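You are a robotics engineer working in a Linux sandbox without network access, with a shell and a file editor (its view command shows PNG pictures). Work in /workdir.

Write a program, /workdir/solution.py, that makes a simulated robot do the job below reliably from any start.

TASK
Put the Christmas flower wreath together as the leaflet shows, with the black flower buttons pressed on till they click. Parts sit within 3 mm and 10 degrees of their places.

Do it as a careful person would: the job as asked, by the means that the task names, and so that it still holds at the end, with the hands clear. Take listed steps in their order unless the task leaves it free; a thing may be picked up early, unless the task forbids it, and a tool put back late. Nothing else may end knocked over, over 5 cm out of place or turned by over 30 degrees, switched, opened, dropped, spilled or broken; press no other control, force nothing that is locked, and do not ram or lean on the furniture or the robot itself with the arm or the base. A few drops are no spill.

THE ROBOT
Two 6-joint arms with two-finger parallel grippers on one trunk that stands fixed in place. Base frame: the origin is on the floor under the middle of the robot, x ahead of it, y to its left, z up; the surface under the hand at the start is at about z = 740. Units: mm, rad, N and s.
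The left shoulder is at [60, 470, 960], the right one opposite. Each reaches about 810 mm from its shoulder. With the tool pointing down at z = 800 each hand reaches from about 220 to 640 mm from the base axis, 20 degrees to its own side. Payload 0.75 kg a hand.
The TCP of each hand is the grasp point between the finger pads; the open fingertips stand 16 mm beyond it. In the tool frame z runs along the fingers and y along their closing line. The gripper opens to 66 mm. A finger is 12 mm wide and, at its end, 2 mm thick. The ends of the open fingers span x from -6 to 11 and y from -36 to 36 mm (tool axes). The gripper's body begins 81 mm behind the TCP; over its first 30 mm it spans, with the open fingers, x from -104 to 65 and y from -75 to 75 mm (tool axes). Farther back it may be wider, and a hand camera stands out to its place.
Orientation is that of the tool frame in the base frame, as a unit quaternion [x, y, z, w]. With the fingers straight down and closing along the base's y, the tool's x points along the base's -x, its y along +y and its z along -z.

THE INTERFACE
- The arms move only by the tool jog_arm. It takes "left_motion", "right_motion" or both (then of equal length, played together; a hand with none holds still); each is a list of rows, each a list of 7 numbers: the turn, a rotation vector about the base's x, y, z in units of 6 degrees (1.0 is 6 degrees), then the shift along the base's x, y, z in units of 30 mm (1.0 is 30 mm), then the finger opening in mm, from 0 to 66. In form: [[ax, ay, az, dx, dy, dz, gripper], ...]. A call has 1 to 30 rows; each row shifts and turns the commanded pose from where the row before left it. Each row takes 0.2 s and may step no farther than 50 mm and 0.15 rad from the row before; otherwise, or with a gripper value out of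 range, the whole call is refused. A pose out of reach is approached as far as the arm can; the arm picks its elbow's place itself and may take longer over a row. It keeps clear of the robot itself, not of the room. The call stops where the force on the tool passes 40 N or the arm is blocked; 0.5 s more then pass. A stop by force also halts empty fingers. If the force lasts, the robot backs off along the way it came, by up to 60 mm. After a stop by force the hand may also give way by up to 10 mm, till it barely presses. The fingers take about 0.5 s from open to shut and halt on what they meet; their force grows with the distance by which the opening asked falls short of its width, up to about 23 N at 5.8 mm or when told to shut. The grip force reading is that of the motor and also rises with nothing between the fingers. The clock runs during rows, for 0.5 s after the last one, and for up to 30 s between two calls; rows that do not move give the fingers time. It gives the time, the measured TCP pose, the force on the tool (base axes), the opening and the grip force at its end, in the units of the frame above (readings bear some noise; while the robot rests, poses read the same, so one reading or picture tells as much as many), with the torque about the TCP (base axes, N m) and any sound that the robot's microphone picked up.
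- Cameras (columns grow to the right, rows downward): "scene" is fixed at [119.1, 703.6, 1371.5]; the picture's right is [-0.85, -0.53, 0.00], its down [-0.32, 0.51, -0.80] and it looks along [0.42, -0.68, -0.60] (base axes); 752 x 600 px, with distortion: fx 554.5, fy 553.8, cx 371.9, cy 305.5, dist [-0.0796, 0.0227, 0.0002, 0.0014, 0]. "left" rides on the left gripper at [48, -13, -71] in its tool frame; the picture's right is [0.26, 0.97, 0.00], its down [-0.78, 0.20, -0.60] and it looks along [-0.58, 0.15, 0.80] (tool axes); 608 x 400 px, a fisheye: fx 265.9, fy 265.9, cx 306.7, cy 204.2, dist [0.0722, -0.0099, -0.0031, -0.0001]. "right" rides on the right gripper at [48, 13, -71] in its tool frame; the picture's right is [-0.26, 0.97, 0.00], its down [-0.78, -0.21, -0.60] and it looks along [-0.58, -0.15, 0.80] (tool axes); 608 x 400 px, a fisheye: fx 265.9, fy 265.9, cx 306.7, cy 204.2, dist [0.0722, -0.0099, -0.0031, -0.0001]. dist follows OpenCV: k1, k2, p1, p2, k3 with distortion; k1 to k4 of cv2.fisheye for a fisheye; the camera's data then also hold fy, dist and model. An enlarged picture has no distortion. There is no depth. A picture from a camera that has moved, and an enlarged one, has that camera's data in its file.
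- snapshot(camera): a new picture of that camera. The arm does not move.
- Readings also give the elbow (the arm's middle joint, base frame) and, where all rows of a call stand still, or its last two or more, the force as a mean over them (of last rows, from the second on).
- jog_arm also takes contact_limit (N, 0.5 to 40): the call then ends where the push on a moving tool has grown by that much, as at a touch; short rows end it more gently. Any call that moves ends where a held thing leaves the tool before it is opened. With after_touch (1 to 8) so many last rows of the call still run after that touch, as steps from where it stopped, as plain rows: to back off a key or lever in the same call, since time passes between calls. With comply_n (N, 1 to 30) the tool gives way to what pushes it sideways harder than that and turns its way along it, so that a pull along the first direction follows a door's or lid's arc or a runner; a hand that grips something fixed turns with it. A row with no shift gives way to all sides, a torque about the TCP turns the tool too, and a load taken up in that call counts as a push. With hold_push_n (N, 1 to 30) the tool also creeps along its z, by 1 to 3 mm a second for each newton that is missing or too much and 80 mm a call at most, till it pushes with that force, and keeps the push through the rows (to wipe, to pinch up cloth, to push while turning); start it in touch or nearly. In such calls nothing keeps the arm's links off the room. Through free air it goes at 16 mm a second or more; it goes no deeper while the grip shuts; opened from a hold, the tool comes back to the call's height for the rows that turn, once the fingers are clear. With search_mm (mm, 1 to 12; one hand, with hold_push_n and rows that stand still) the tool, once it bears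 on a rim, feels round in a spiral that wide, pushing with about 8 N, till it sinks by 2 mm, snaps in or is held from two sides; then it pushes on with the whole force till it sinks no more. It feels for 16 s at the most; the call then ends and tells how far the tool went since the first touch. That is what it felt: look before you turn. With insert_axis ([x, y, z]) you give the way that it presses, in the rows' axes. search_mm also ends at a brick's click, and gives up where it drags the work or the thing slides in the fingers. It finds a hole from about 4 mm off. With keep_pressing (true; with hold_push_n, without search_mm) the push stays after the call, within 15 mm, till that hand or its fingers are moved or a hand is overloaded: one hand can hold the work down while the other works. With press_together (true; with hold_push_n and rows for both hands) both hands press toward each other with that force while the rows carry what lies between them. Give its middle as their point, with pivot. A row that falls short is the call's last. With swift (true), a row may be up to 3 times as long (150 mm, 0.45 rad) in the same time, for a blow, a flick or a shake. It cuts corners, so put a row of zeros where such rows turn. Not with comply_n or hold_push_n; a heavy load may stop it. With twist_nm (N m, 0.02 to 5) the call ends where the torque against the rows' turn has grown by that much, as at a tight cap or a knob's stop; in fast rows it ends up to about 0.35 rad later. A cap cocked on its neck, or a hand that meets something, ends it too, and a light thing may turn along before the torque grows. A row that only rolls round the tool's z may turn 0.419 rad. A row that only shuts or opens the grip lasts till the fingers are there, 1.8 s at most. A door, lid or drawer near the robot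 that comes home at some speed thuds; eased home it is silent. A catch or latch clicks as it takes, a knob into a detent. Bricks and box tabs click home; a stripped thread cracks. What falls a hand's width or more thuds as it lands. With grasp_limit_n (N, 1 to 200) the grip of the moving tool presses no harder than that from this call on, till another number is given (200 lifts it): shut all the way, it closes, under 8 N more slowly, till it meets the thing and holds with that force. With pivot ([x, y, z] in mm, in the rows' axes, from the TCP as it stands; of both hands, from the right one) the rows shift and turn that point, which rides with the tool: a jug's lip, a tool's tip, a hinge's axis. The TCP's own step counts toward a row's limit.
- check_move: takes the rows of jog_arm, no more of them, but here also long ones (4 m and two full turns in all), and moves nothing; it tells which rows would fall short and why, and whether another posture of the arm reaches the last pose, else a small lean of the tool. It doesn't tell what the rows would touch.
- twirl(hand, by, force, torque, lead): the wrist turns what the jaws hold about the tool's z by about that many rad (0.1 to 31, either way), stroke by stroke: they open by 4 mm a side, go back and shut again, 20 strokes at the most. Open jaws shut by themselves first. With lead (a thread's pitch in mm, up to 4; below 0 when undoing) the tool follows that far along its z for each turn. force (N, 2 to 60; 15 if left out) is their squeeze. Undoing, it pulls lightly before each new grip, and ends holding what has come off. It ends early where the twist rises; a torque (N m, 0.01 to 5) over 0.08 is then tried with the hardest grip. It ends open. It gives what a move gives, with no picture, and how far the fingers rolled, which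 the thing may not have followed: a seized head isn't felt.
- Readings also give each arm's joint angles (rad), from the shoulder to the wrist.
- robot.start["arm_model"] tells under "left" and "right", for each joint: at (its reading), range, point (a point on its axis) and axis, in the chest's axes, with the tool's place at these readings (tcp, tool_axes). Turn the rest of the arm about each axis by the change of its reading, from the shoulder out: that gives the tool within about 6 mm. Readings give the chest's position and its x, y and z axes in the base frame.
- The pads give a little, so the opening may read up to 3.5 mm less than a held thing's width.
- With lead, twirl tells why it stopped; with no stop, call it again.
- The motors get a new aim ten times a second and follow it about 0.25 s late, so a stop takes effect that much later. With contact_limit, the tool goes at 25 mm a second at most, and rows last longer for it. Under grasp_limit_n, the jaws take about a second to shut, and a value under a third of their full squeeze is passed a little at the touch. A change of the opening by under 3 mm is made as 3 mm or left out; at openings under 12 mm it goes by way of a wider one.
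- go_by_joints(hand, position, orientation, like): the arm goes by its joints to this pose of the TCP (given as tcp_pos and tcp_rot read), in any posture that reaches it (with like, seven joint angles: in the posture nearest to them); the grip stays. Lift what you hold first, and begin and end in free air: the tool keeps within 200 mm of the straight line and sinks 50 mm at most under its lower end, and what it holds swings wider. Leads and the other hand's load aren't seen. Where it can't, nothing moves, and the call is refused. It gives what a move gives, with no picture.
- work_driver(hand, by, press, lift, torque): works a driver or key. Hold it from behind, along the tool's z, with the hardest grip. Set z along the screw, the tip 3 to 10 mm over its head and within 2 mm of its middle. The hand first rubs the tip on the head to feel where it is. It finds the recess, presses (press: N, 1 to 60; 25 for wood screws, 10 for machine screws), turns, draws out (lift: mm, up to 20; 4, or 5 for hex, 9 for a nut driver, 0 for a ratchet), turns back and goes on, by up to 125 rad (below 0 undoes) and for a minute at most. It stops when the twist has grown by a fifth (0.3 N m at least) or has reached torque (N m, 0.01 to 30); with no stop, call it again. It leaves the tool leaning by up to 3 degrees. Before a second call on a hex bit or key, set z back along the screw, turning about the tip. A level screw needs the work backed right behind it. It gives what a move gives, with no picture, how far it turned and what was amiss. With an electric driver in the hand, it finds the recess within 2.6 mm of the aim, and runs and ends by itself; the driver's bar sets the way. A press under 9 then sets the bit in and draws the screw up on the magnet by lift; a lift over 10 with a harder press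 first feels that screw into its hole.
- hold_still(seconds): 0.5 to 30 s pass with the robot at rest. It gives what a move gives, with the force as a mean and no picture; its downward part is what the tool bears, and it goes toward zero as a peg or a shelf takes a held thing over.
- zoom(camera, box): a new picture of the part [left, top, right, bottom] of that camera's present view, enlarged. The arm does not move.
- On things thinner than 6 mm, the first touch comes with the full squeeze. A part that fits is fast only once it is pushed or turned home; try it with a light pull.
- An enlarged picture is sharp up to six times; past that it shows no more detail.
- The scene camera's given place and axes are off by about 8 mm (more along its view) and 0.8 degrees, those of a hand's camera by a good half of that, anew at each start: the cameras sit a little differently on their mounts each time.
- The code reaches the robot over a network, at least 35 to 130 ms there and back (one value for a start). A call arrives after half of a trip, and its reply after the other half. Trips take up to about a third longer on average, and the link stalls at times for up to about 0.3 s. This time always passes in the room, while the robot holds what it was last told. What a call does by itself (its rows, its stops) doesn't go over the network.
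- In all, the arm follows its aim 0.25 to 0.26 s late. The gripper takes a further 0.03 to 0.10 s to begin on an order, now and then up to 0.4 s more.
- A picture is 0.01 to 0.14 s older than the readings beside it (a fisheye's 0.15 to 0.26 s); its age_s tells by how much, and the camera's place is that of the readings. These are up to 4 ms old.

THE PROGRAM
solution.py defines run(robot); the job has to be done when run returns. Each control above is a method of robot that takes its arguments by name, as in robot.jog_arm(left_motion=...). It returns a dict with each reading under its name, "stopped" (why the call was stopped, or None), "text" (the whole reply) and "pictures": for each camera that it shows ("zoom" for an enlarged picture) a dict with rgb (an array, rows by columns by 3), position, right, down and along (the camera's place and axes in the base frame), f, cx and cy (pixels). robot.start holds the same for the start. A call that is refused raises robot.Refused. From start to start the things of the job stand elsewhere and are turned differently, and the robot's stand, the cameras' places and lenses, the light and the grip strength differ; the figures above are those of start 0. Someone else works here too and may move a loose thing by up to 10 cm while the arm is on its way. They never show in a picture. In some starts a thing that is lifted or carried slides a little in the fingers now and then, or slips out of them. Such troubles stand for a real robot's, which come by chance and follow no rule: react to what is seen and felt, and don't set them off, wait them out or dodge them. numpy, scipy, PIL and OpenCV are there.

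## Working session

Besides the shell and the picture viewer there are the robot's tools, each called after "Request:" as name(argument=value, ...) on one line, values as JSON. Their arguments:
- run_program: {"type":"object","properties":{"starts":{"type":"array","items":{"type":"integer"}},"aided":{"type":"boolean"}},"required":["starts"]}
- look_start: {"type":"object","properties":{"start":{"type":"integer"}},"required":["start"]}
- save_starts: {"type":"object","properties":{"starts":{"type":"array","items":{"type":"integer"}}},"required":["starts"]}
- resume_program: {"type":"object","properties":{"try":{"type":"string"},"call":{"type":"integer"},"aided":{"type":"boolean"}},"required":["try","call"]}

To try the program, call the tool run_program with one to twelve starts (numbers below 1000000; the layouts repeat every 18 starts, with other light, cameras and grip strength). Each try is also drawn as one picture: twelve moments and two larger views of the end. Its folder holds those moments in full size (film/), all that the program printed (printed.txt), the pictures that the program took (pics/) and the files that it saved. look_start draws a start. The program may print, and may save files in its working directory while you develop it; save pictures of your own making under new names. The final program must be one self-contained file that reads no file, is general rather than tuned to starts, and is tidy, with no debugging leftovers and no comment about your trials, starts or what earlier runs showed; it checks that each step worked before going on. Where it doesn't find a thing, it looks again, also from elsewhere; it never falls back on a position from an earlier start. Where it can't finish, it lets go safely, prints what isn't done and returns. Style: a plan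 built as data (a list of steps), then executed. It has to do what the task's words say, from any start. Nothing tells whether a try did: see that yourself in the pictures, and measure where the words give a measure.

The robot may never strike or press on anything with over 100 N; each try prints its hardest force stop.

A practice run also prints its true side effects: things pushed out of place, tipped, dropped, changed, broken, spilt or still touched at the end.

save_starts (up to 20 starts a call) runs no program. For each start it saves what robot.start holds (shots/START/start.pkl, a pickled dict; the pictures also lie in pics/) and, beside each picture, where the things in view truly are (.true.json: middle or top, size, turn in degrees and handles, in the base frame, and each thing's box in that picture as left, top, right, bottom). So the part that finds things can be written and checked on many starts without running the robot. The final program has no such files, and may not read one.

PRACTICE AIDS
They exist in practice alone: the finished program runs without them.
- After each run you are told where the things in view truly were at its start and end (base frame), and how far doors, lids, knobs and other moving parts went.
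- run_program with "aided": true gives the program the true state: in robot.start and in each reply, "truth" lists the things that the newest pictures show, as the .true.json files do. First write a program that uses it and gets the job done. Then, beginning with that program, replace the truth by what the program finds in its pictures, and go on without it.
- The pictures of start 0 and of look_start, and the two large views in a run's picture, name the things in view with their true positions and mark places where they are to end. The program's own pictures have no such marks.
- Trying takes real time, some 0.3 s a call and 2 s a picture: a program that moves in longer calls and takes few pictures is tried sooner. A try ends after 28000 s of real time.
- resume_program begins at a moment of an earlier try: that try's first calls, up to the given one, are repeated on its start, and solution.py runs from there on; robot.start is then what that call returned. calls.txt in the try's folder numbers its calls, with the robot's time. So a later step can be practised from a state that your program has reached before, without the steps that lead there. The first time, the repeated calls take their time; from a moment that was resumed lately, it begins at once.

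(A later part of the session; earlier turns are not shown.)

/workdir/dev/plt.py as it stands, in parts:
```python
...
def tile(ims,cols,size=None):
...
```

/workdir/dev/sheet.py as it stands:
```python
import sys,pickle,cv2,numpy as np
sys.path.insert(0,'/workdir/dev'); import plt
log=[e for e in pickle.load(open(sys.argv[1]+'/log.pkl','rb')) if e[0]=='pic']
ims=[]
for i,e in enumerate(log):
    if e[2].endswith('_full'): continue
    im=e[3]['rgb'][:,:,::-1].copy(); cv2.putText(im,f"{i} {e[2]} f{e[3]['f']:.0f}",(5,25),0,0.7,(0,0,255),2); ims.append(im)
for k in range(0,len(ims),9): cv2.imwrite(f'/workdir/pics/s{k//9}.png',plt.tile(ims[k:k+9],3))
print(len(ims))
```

View /workdir/start0/pics/000_scene.png

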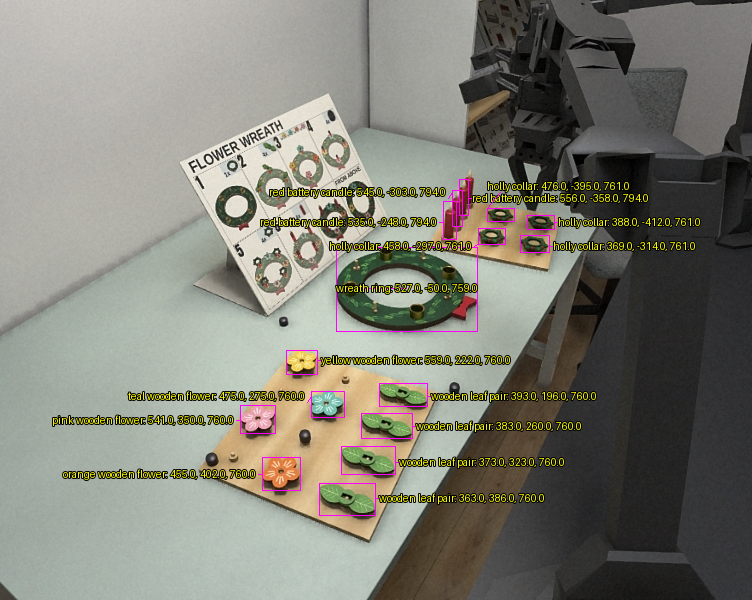

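```bash
cd /workdir; python dev/sheet.py runs/004_start0; ls pics | head -50; python -c "
import json;d=json.load(open('shots/0/pics/000_scene.true.json'));print(json.dumps(d)[:3000])"
```

```text
26
a.png
m0.png
m1.png
m2.png
s0.png
s1.png
s2.png
{"time_s": 0.0, "things": [{"name": "wreath ring", "centre": [527.0, -50.0, 759.0], "size": [245.0, 267.0, 37.0], "yaw": -88.0, "tilt": 0, "foot_top_z": [740.0, 777.0], "box": [336, 247, 477, 331]}, {"name": "wooden leaf pair", "centre": [363.0, 386.0, 760.0], "size": [77.0, 26.0, 8.0], "yaw": -171.0, "tilt": 0, "foot_top_z": [756.0, 764.0], "box": [319, 483, 375, 515]}, {"name": "pink wooden flower", "centre": [541.0, 350.0, 760.0], "size": [47.0, 48.0, 8.0], "yaw": 99.0, "tilt": 0, "foot_top_z": [756.0, 764.0], "box": [240, 405, 275, 433]}, {"name": "holly collar", "centre": [369.0, -314.0, 761.0], "size": [59.0, 51.0, 10.0], "yaw": 131.0, "tilt": 0, "foot_top_z": [756.0, 766.0], "box": [520, 235, 549, 252]}, {"name": "red battery candle", "centre": [535.0, -248.0, 794.0], "size": [21.0, 21.0, 93.0], "yaw": 101.0, "tilt": 0, "foot_top_z": [748.0, 841.0], "box": [443, 201, 456, 239]}, {"name": "wooden leaf pair", "centre": [373.0, 323.0, 760.0], "size": [77.0, 26.0, 8.0], "yaw": -171.0, "tilt": 0, "foot_top_z": [756.0, 764.0], "box": [341, 446, 395, 474]}, {"name": "orange wooden flower", "centre": [455.0, 402.0, 760.0], "size": [47.0, 48.0, 8.0], "yaw": 124.0, "tilt": 0, "foot_top_z": [756.0, 764.0], "box": [262, 457, 300, 490]}, {"name": "holly collar", "centre": [388.0, -412.0, 761.0], "size": [59.0, 51.0, 10.0], "yaw": 131.0, "tilt": 0, "foot_top_z": [756.0, 766.0], "box": [527, 215, 554, 229]}, {"name": "red battery candle", "centre": [545.0, -303.0, 794.0], "size": [21.0, 21.0, 93.0], "yaw": 101.0, "tilt": 0, "foot_top_z":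 [748.0, 841.0], "box": [452, 190, 462, 226]}, {"name": "wooden leaf pair", "centre": [383.0, 260.0, 760.0], "size": [77.0, 26.0, 8.0], "yaw": -171.0, "tilt": 0, "foot_top_z": [756.0, 764.0], "box": [361, 413, 412, 438]}, {"name": "teal wooden flower", "centre": [475.0, 275.0, 760.0], "size": [47.0, 48.0, 8.0], "yaw": 149.0, "tilt": 0, "foot_top_z": [756.0, 764.0], "box": [311, 391, 344, 417]}, {"name": "holly collar", "centre": [458.0, -297.0, 761.0], "size": [59.0, 51.0, 10.0], "yaw": 131.0, "tilt": 0, "foot_top_z": [756.0, 766.0], "box": [478, 228, 505, 244]}, {"name": "red battery candle", "centre": [556.0, -358.0, 794.0], "size": [21.0, 21.0, 93.0], "yaw": 101.0, "tilt": 0, "foot_top_z": [748.0, 841.0], "box": [459, 179, 468, 215]}, {"name": "wooden leaf pair", "centre": [393.0, 196.0, 760.0], "size": [77.0, 26.0, 8.0], "yaw": -171.0, "tilt": 0, "foot_top_z": [756.0, 764.0], "box": [379, 383, 427, 406]}, {"name": "yellow wooden flower", "centre": [559.0, 222.0, 760.0], "size": [47.0, 48.0, 8.0], "yaw": 174.0, "tilt": 0, "foot_top_z": [756.0, 764.0], "box": [286, 350, 317, 374]}, {"name": "holly collar", "centre": [476.0, -395.0, 761.0], "size": [59.0, 51.0, 10.0], "yaw": 131.0, "tilt": 0, "foot_top_z": [756.0, 766.0], "box": [487, 208, 514, 221]}]}
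```

View /workdir/pics/s0.png

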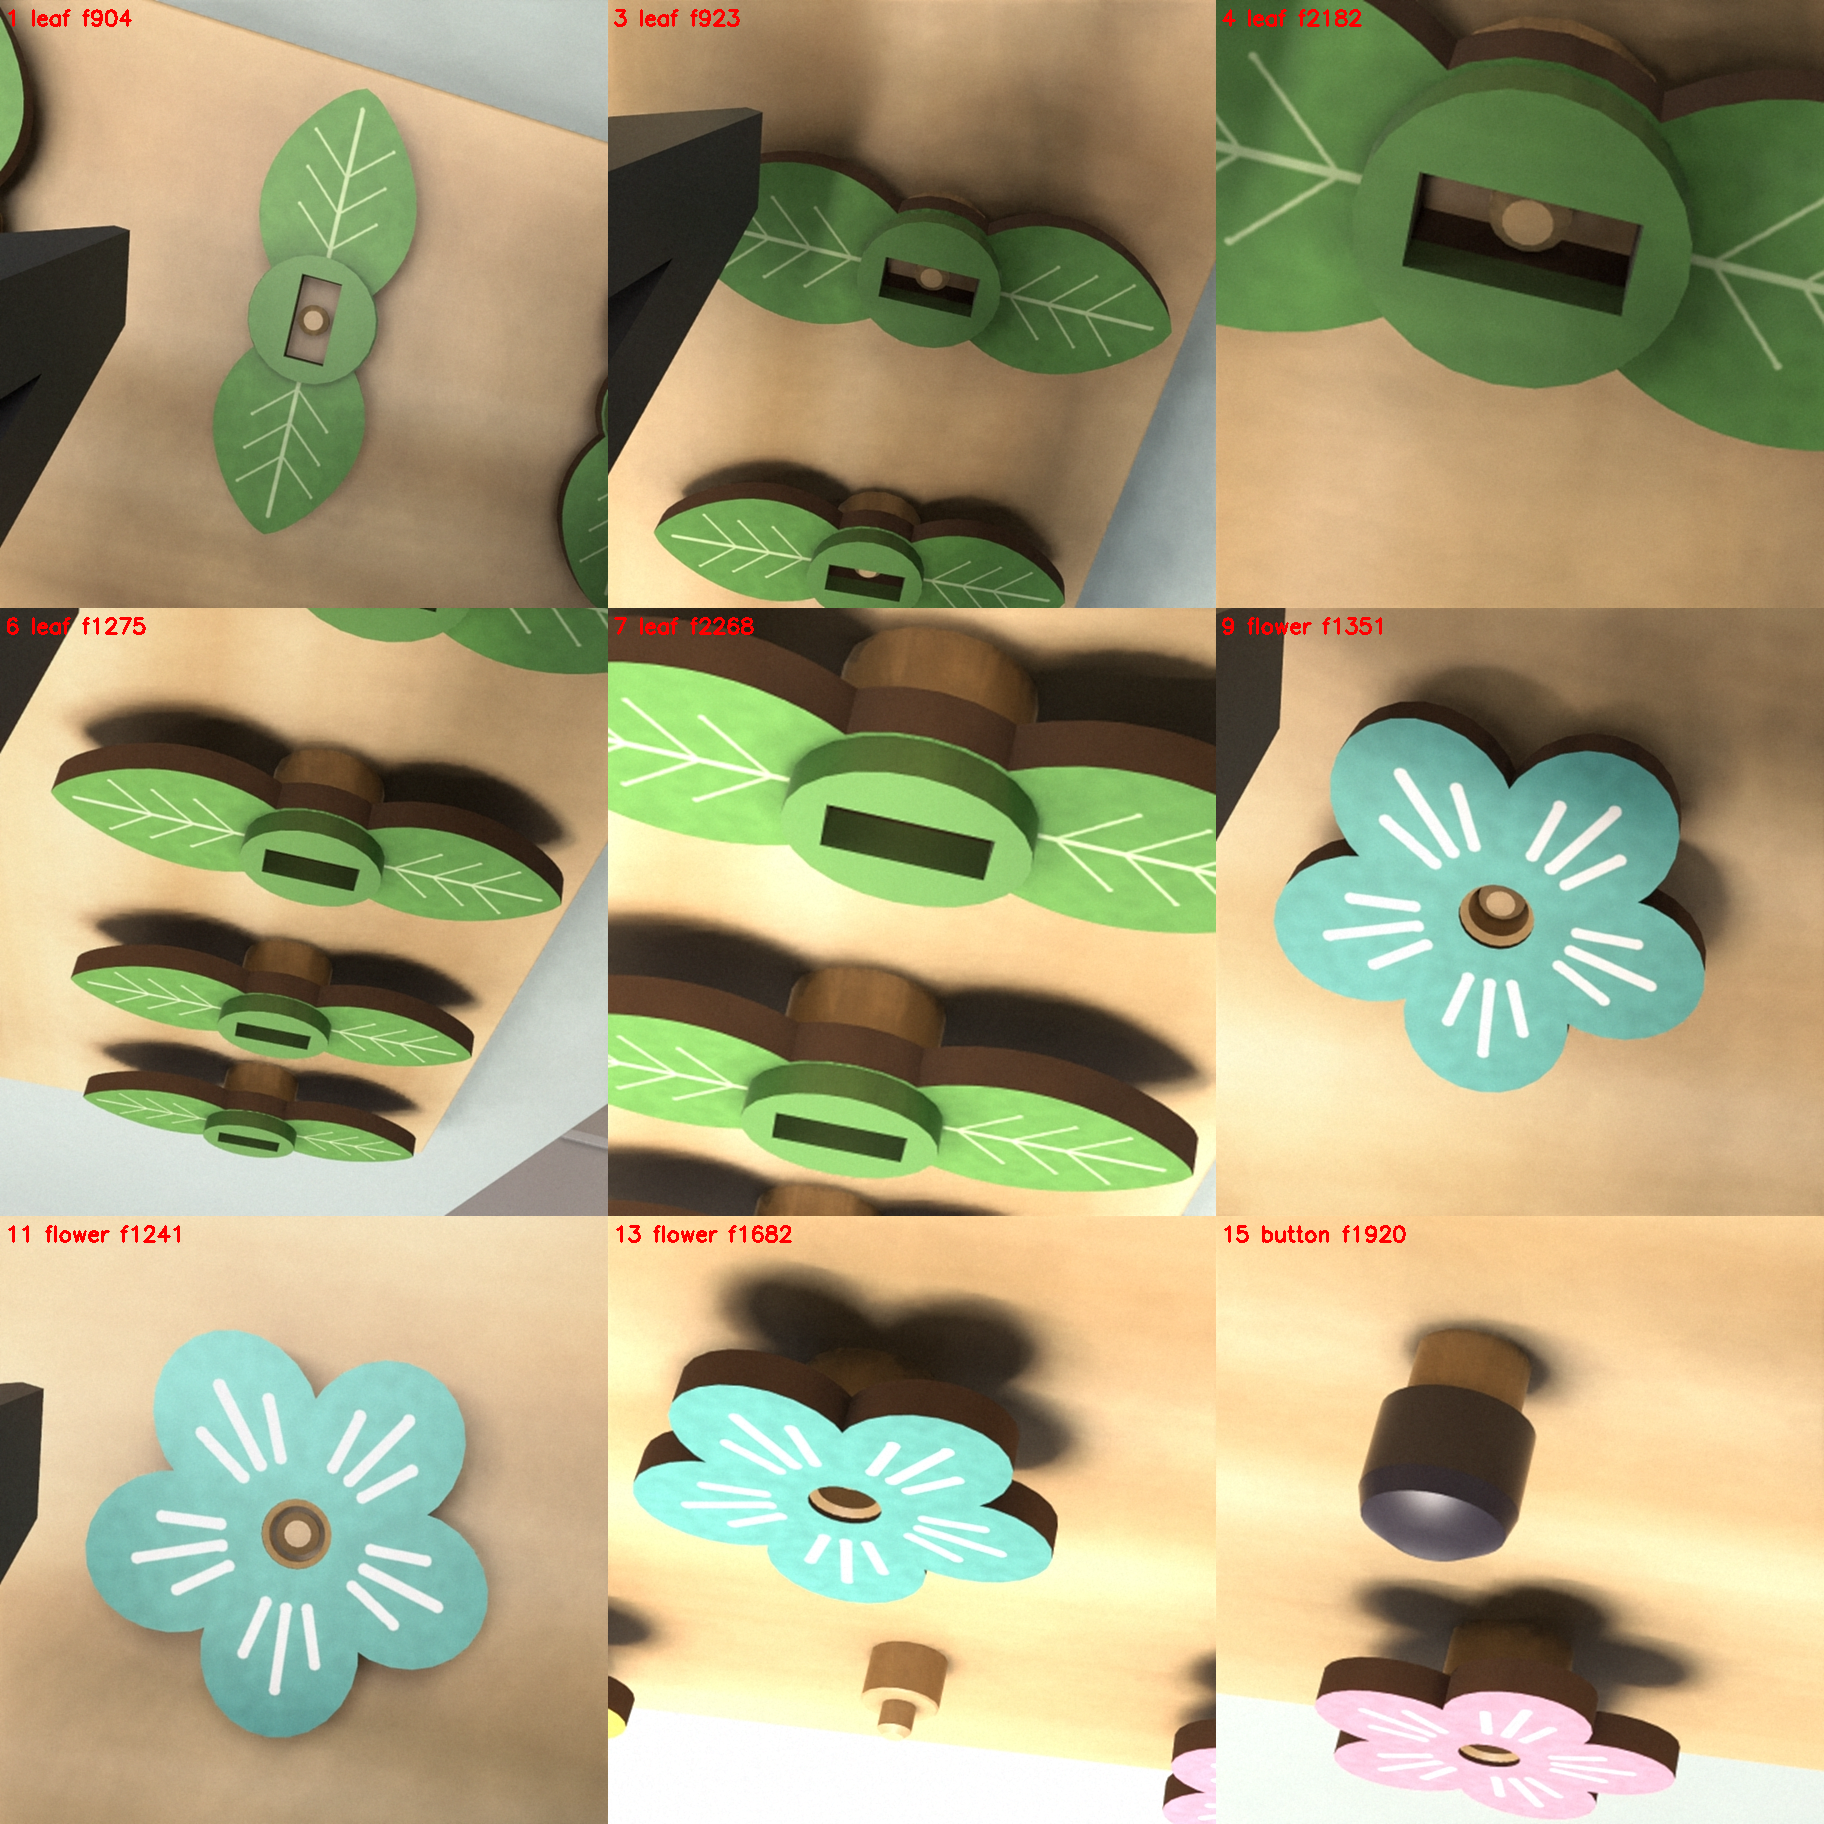

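View /workdir/pics/s1.png

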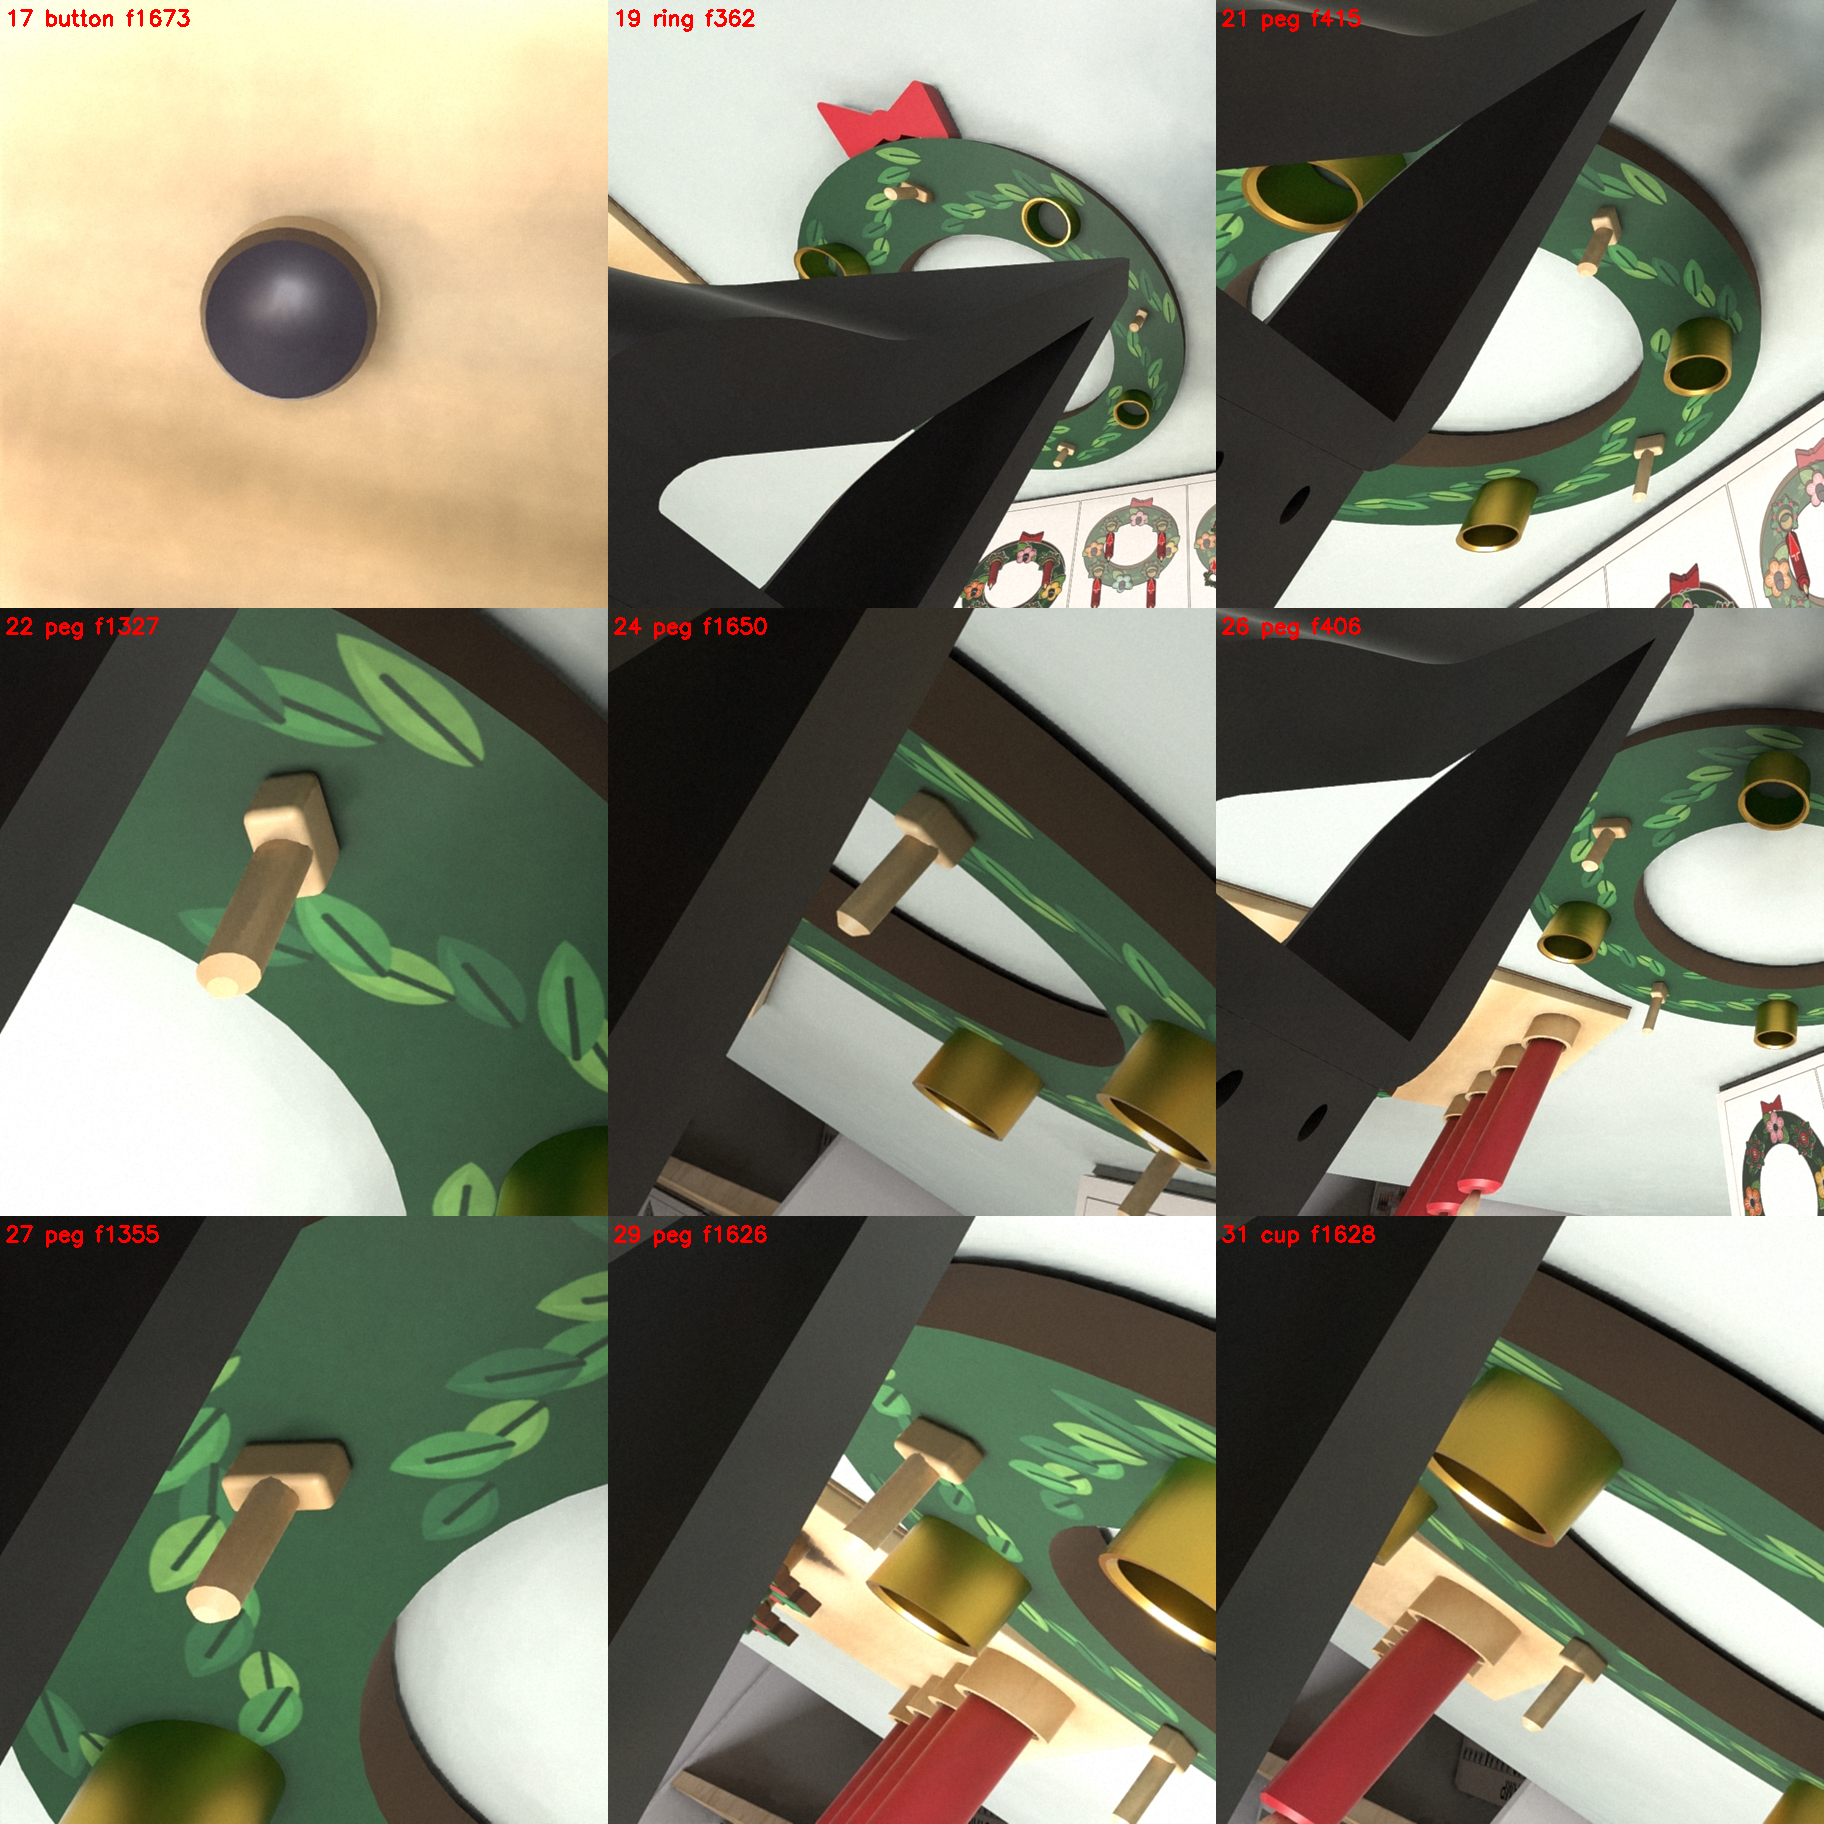

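View /workdir/pics/s2.png

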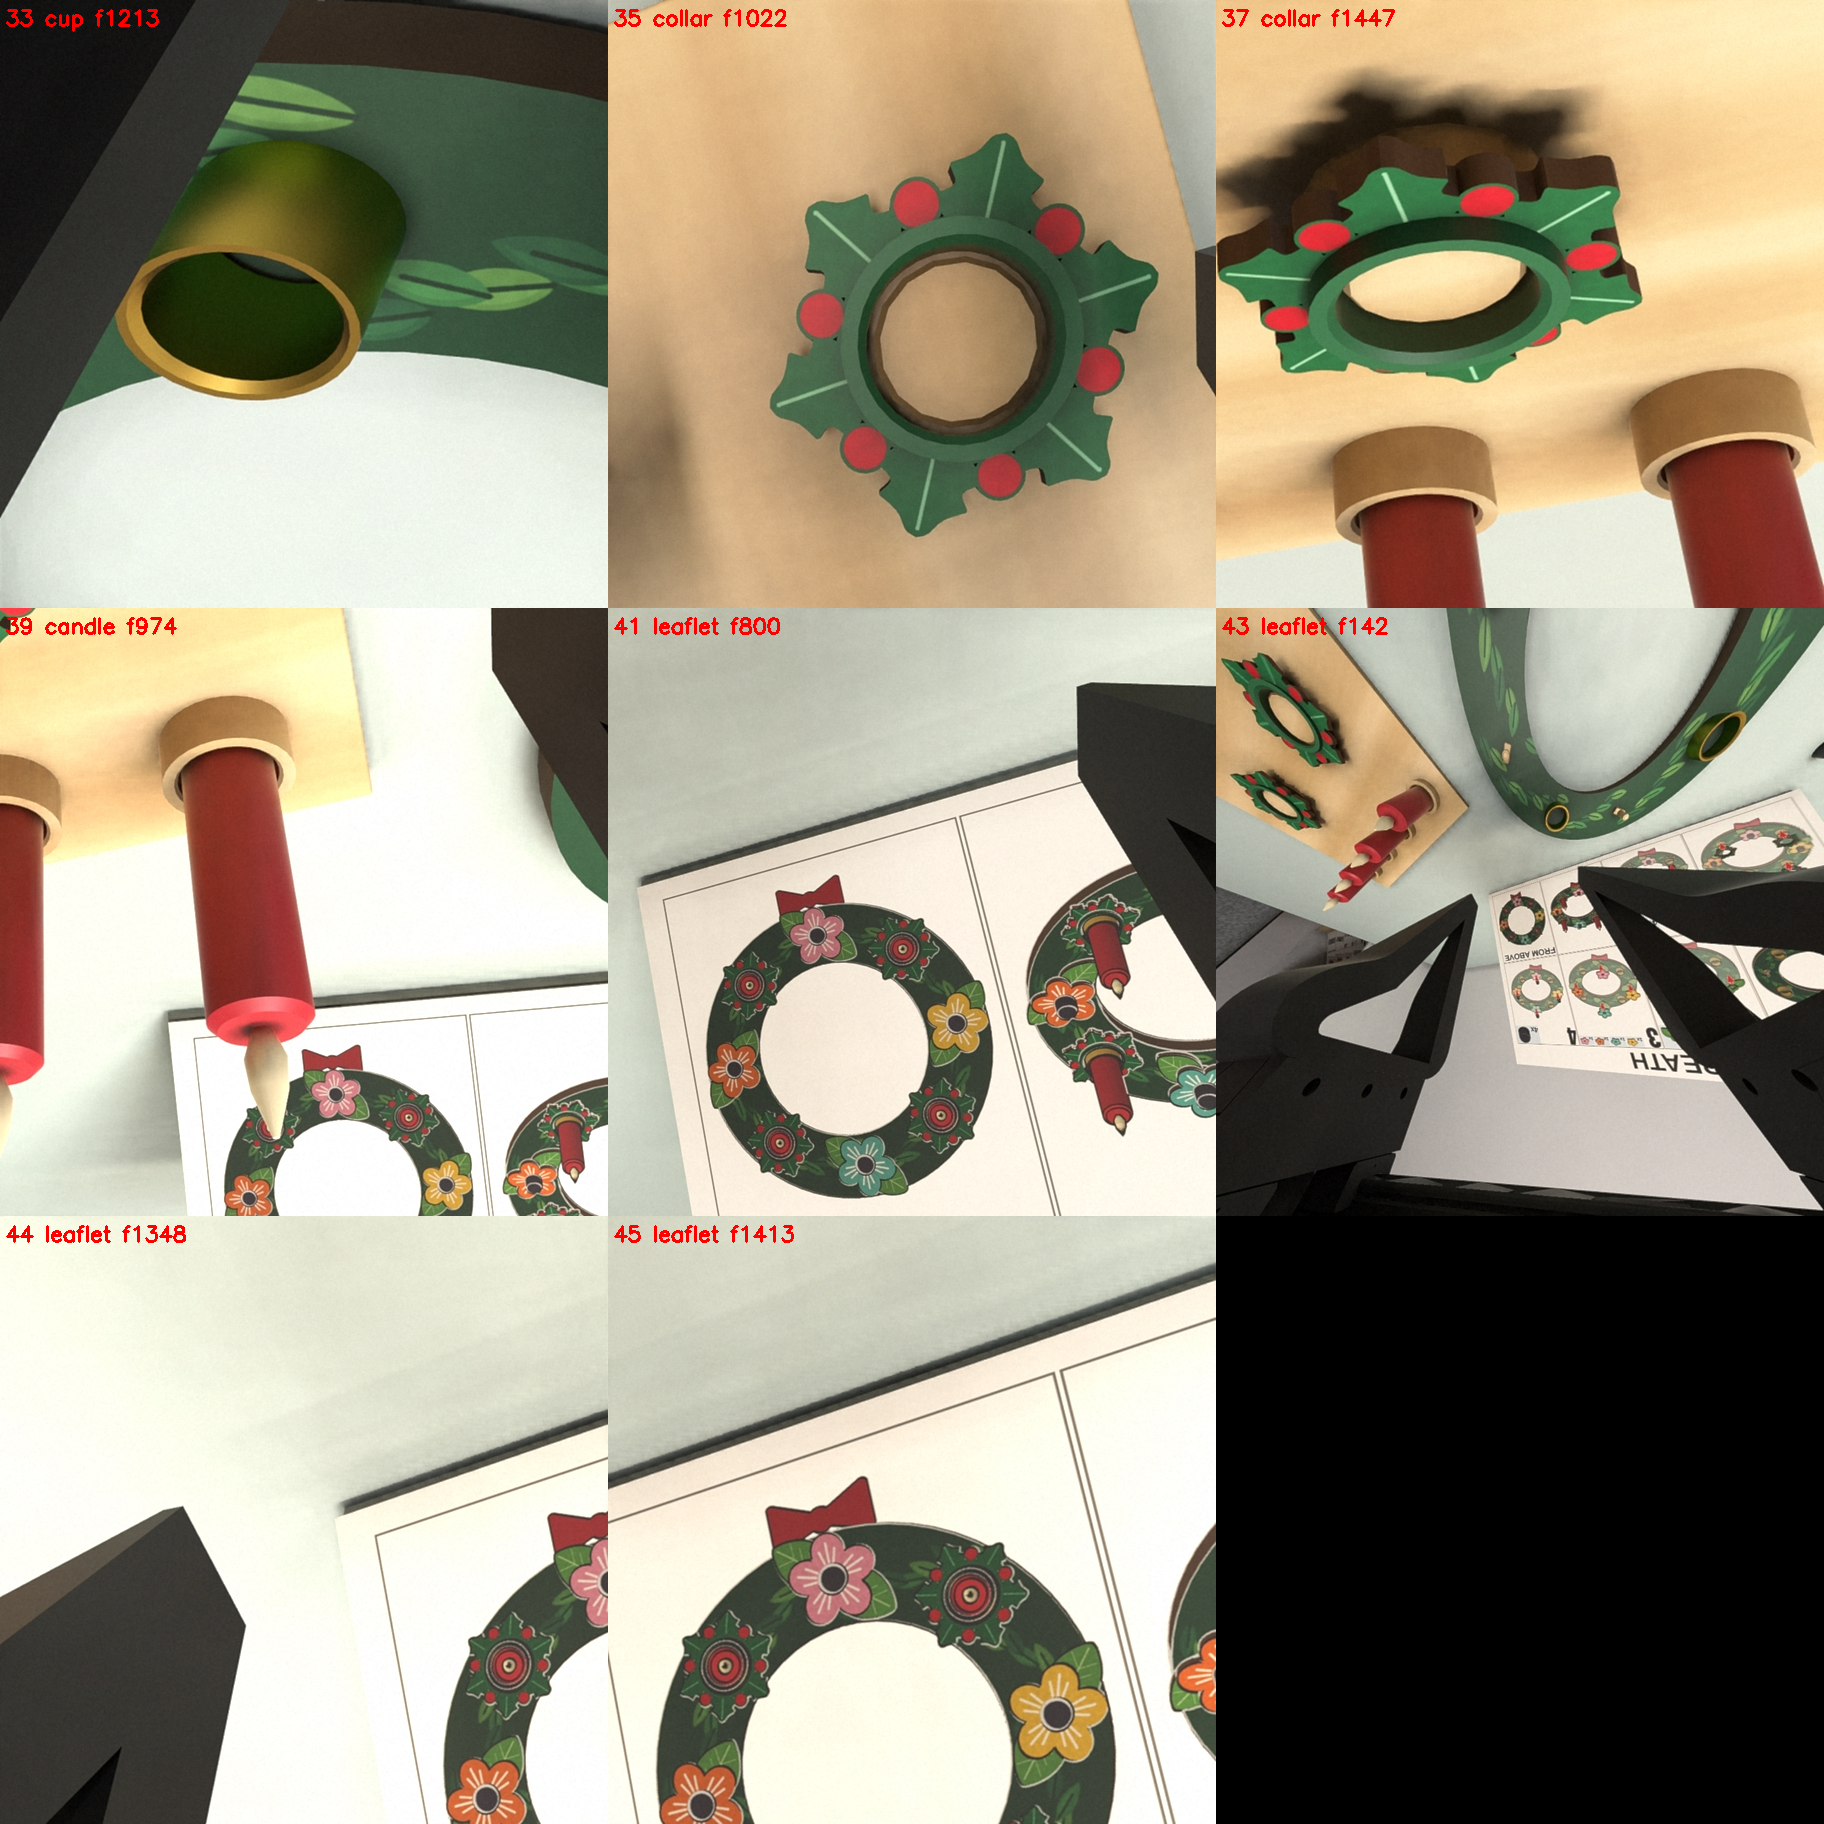

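```bash
cd /workdir; cat > dev/v1.py <<'E'
import pickle,cv2,numpy as np,sys
sys.path.insert(0,'dev'); import plt
log=[e for e in pickle.load(open('runs/007_start17/log.pkl','rb')) if e[0]=='pic']
print([(i,e[2]) for i,e in enumerate(log)][:40])
ims=[]
for i in (1,3,5,7,24,26,28,30,32,33,34,23):
    e=log[i];im=e[3]['rgb'][:,:,::-1].copy(); cv2.putText(im,f"{i} {e[2]} f{e[3]['f']:.0f} g{e[4]['left_finger_gap']}",(5,25),0,0.7,(0,0,255),2); ims.append(im)
cv2.imwrite('pics/a.png',plt.tile(ims,3))
print({k:v for k,v in log[34][3].items() if k!='rgb'})
E
python dev/v1.py
```

```text
[(0, 'ring_full'), (1, 'ring'), (2, 'part0_full'), (3, 'part0'), (4, 'part90_full'), (5, 'part90'), (6, 'part180_full'), (7, 'part180'), (8, 'part270_full'), (9, 'part270'), (10, 'peg_full'), (11, 'peg'), (12, 'peg'), (13, 'peg_full'), (14, 'peg'), (15, 'peg_full'), (16, 'peg'), (17, 'peg_full'), (18, 'peg'), (19, 'cup_full'), (20, 'cup'), (21, 'cup_full'), (22, 'cup'), (23, 'finger_full'), (24, 'finger66'), (25, 'finger_full'), (26, 'finger48'), (27, 'finger_full'), (28, 'finger21'), (29, 'finger_full'), (30, 'finger8'), (31, 'finger_full'), (32, 'finger0'), (33, 'finger0'), (34, 't_full'), (35, 't_full'), (36, 't_full'), (37, 't_full'), (38, 't_full'), (39, 't_full')]
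{'position': array([329.9, 145.7, 883.4]), 'right': array([-0.4359,  0.9   ,  0.0057]), 'down': array([0.725 , 0.3473, 0.5948]), 'along': array([ 0.5333,  0.2634, -0.8039]), 'f': 265.9, 'cx': 306.7, 'cy': 204.2, 'fy': 265.9, 'dist': array([ 0.0722, -0.0099, -0.0031, -0.0001]), 'model': 'fisheye', 'age_s': 0.228}
```

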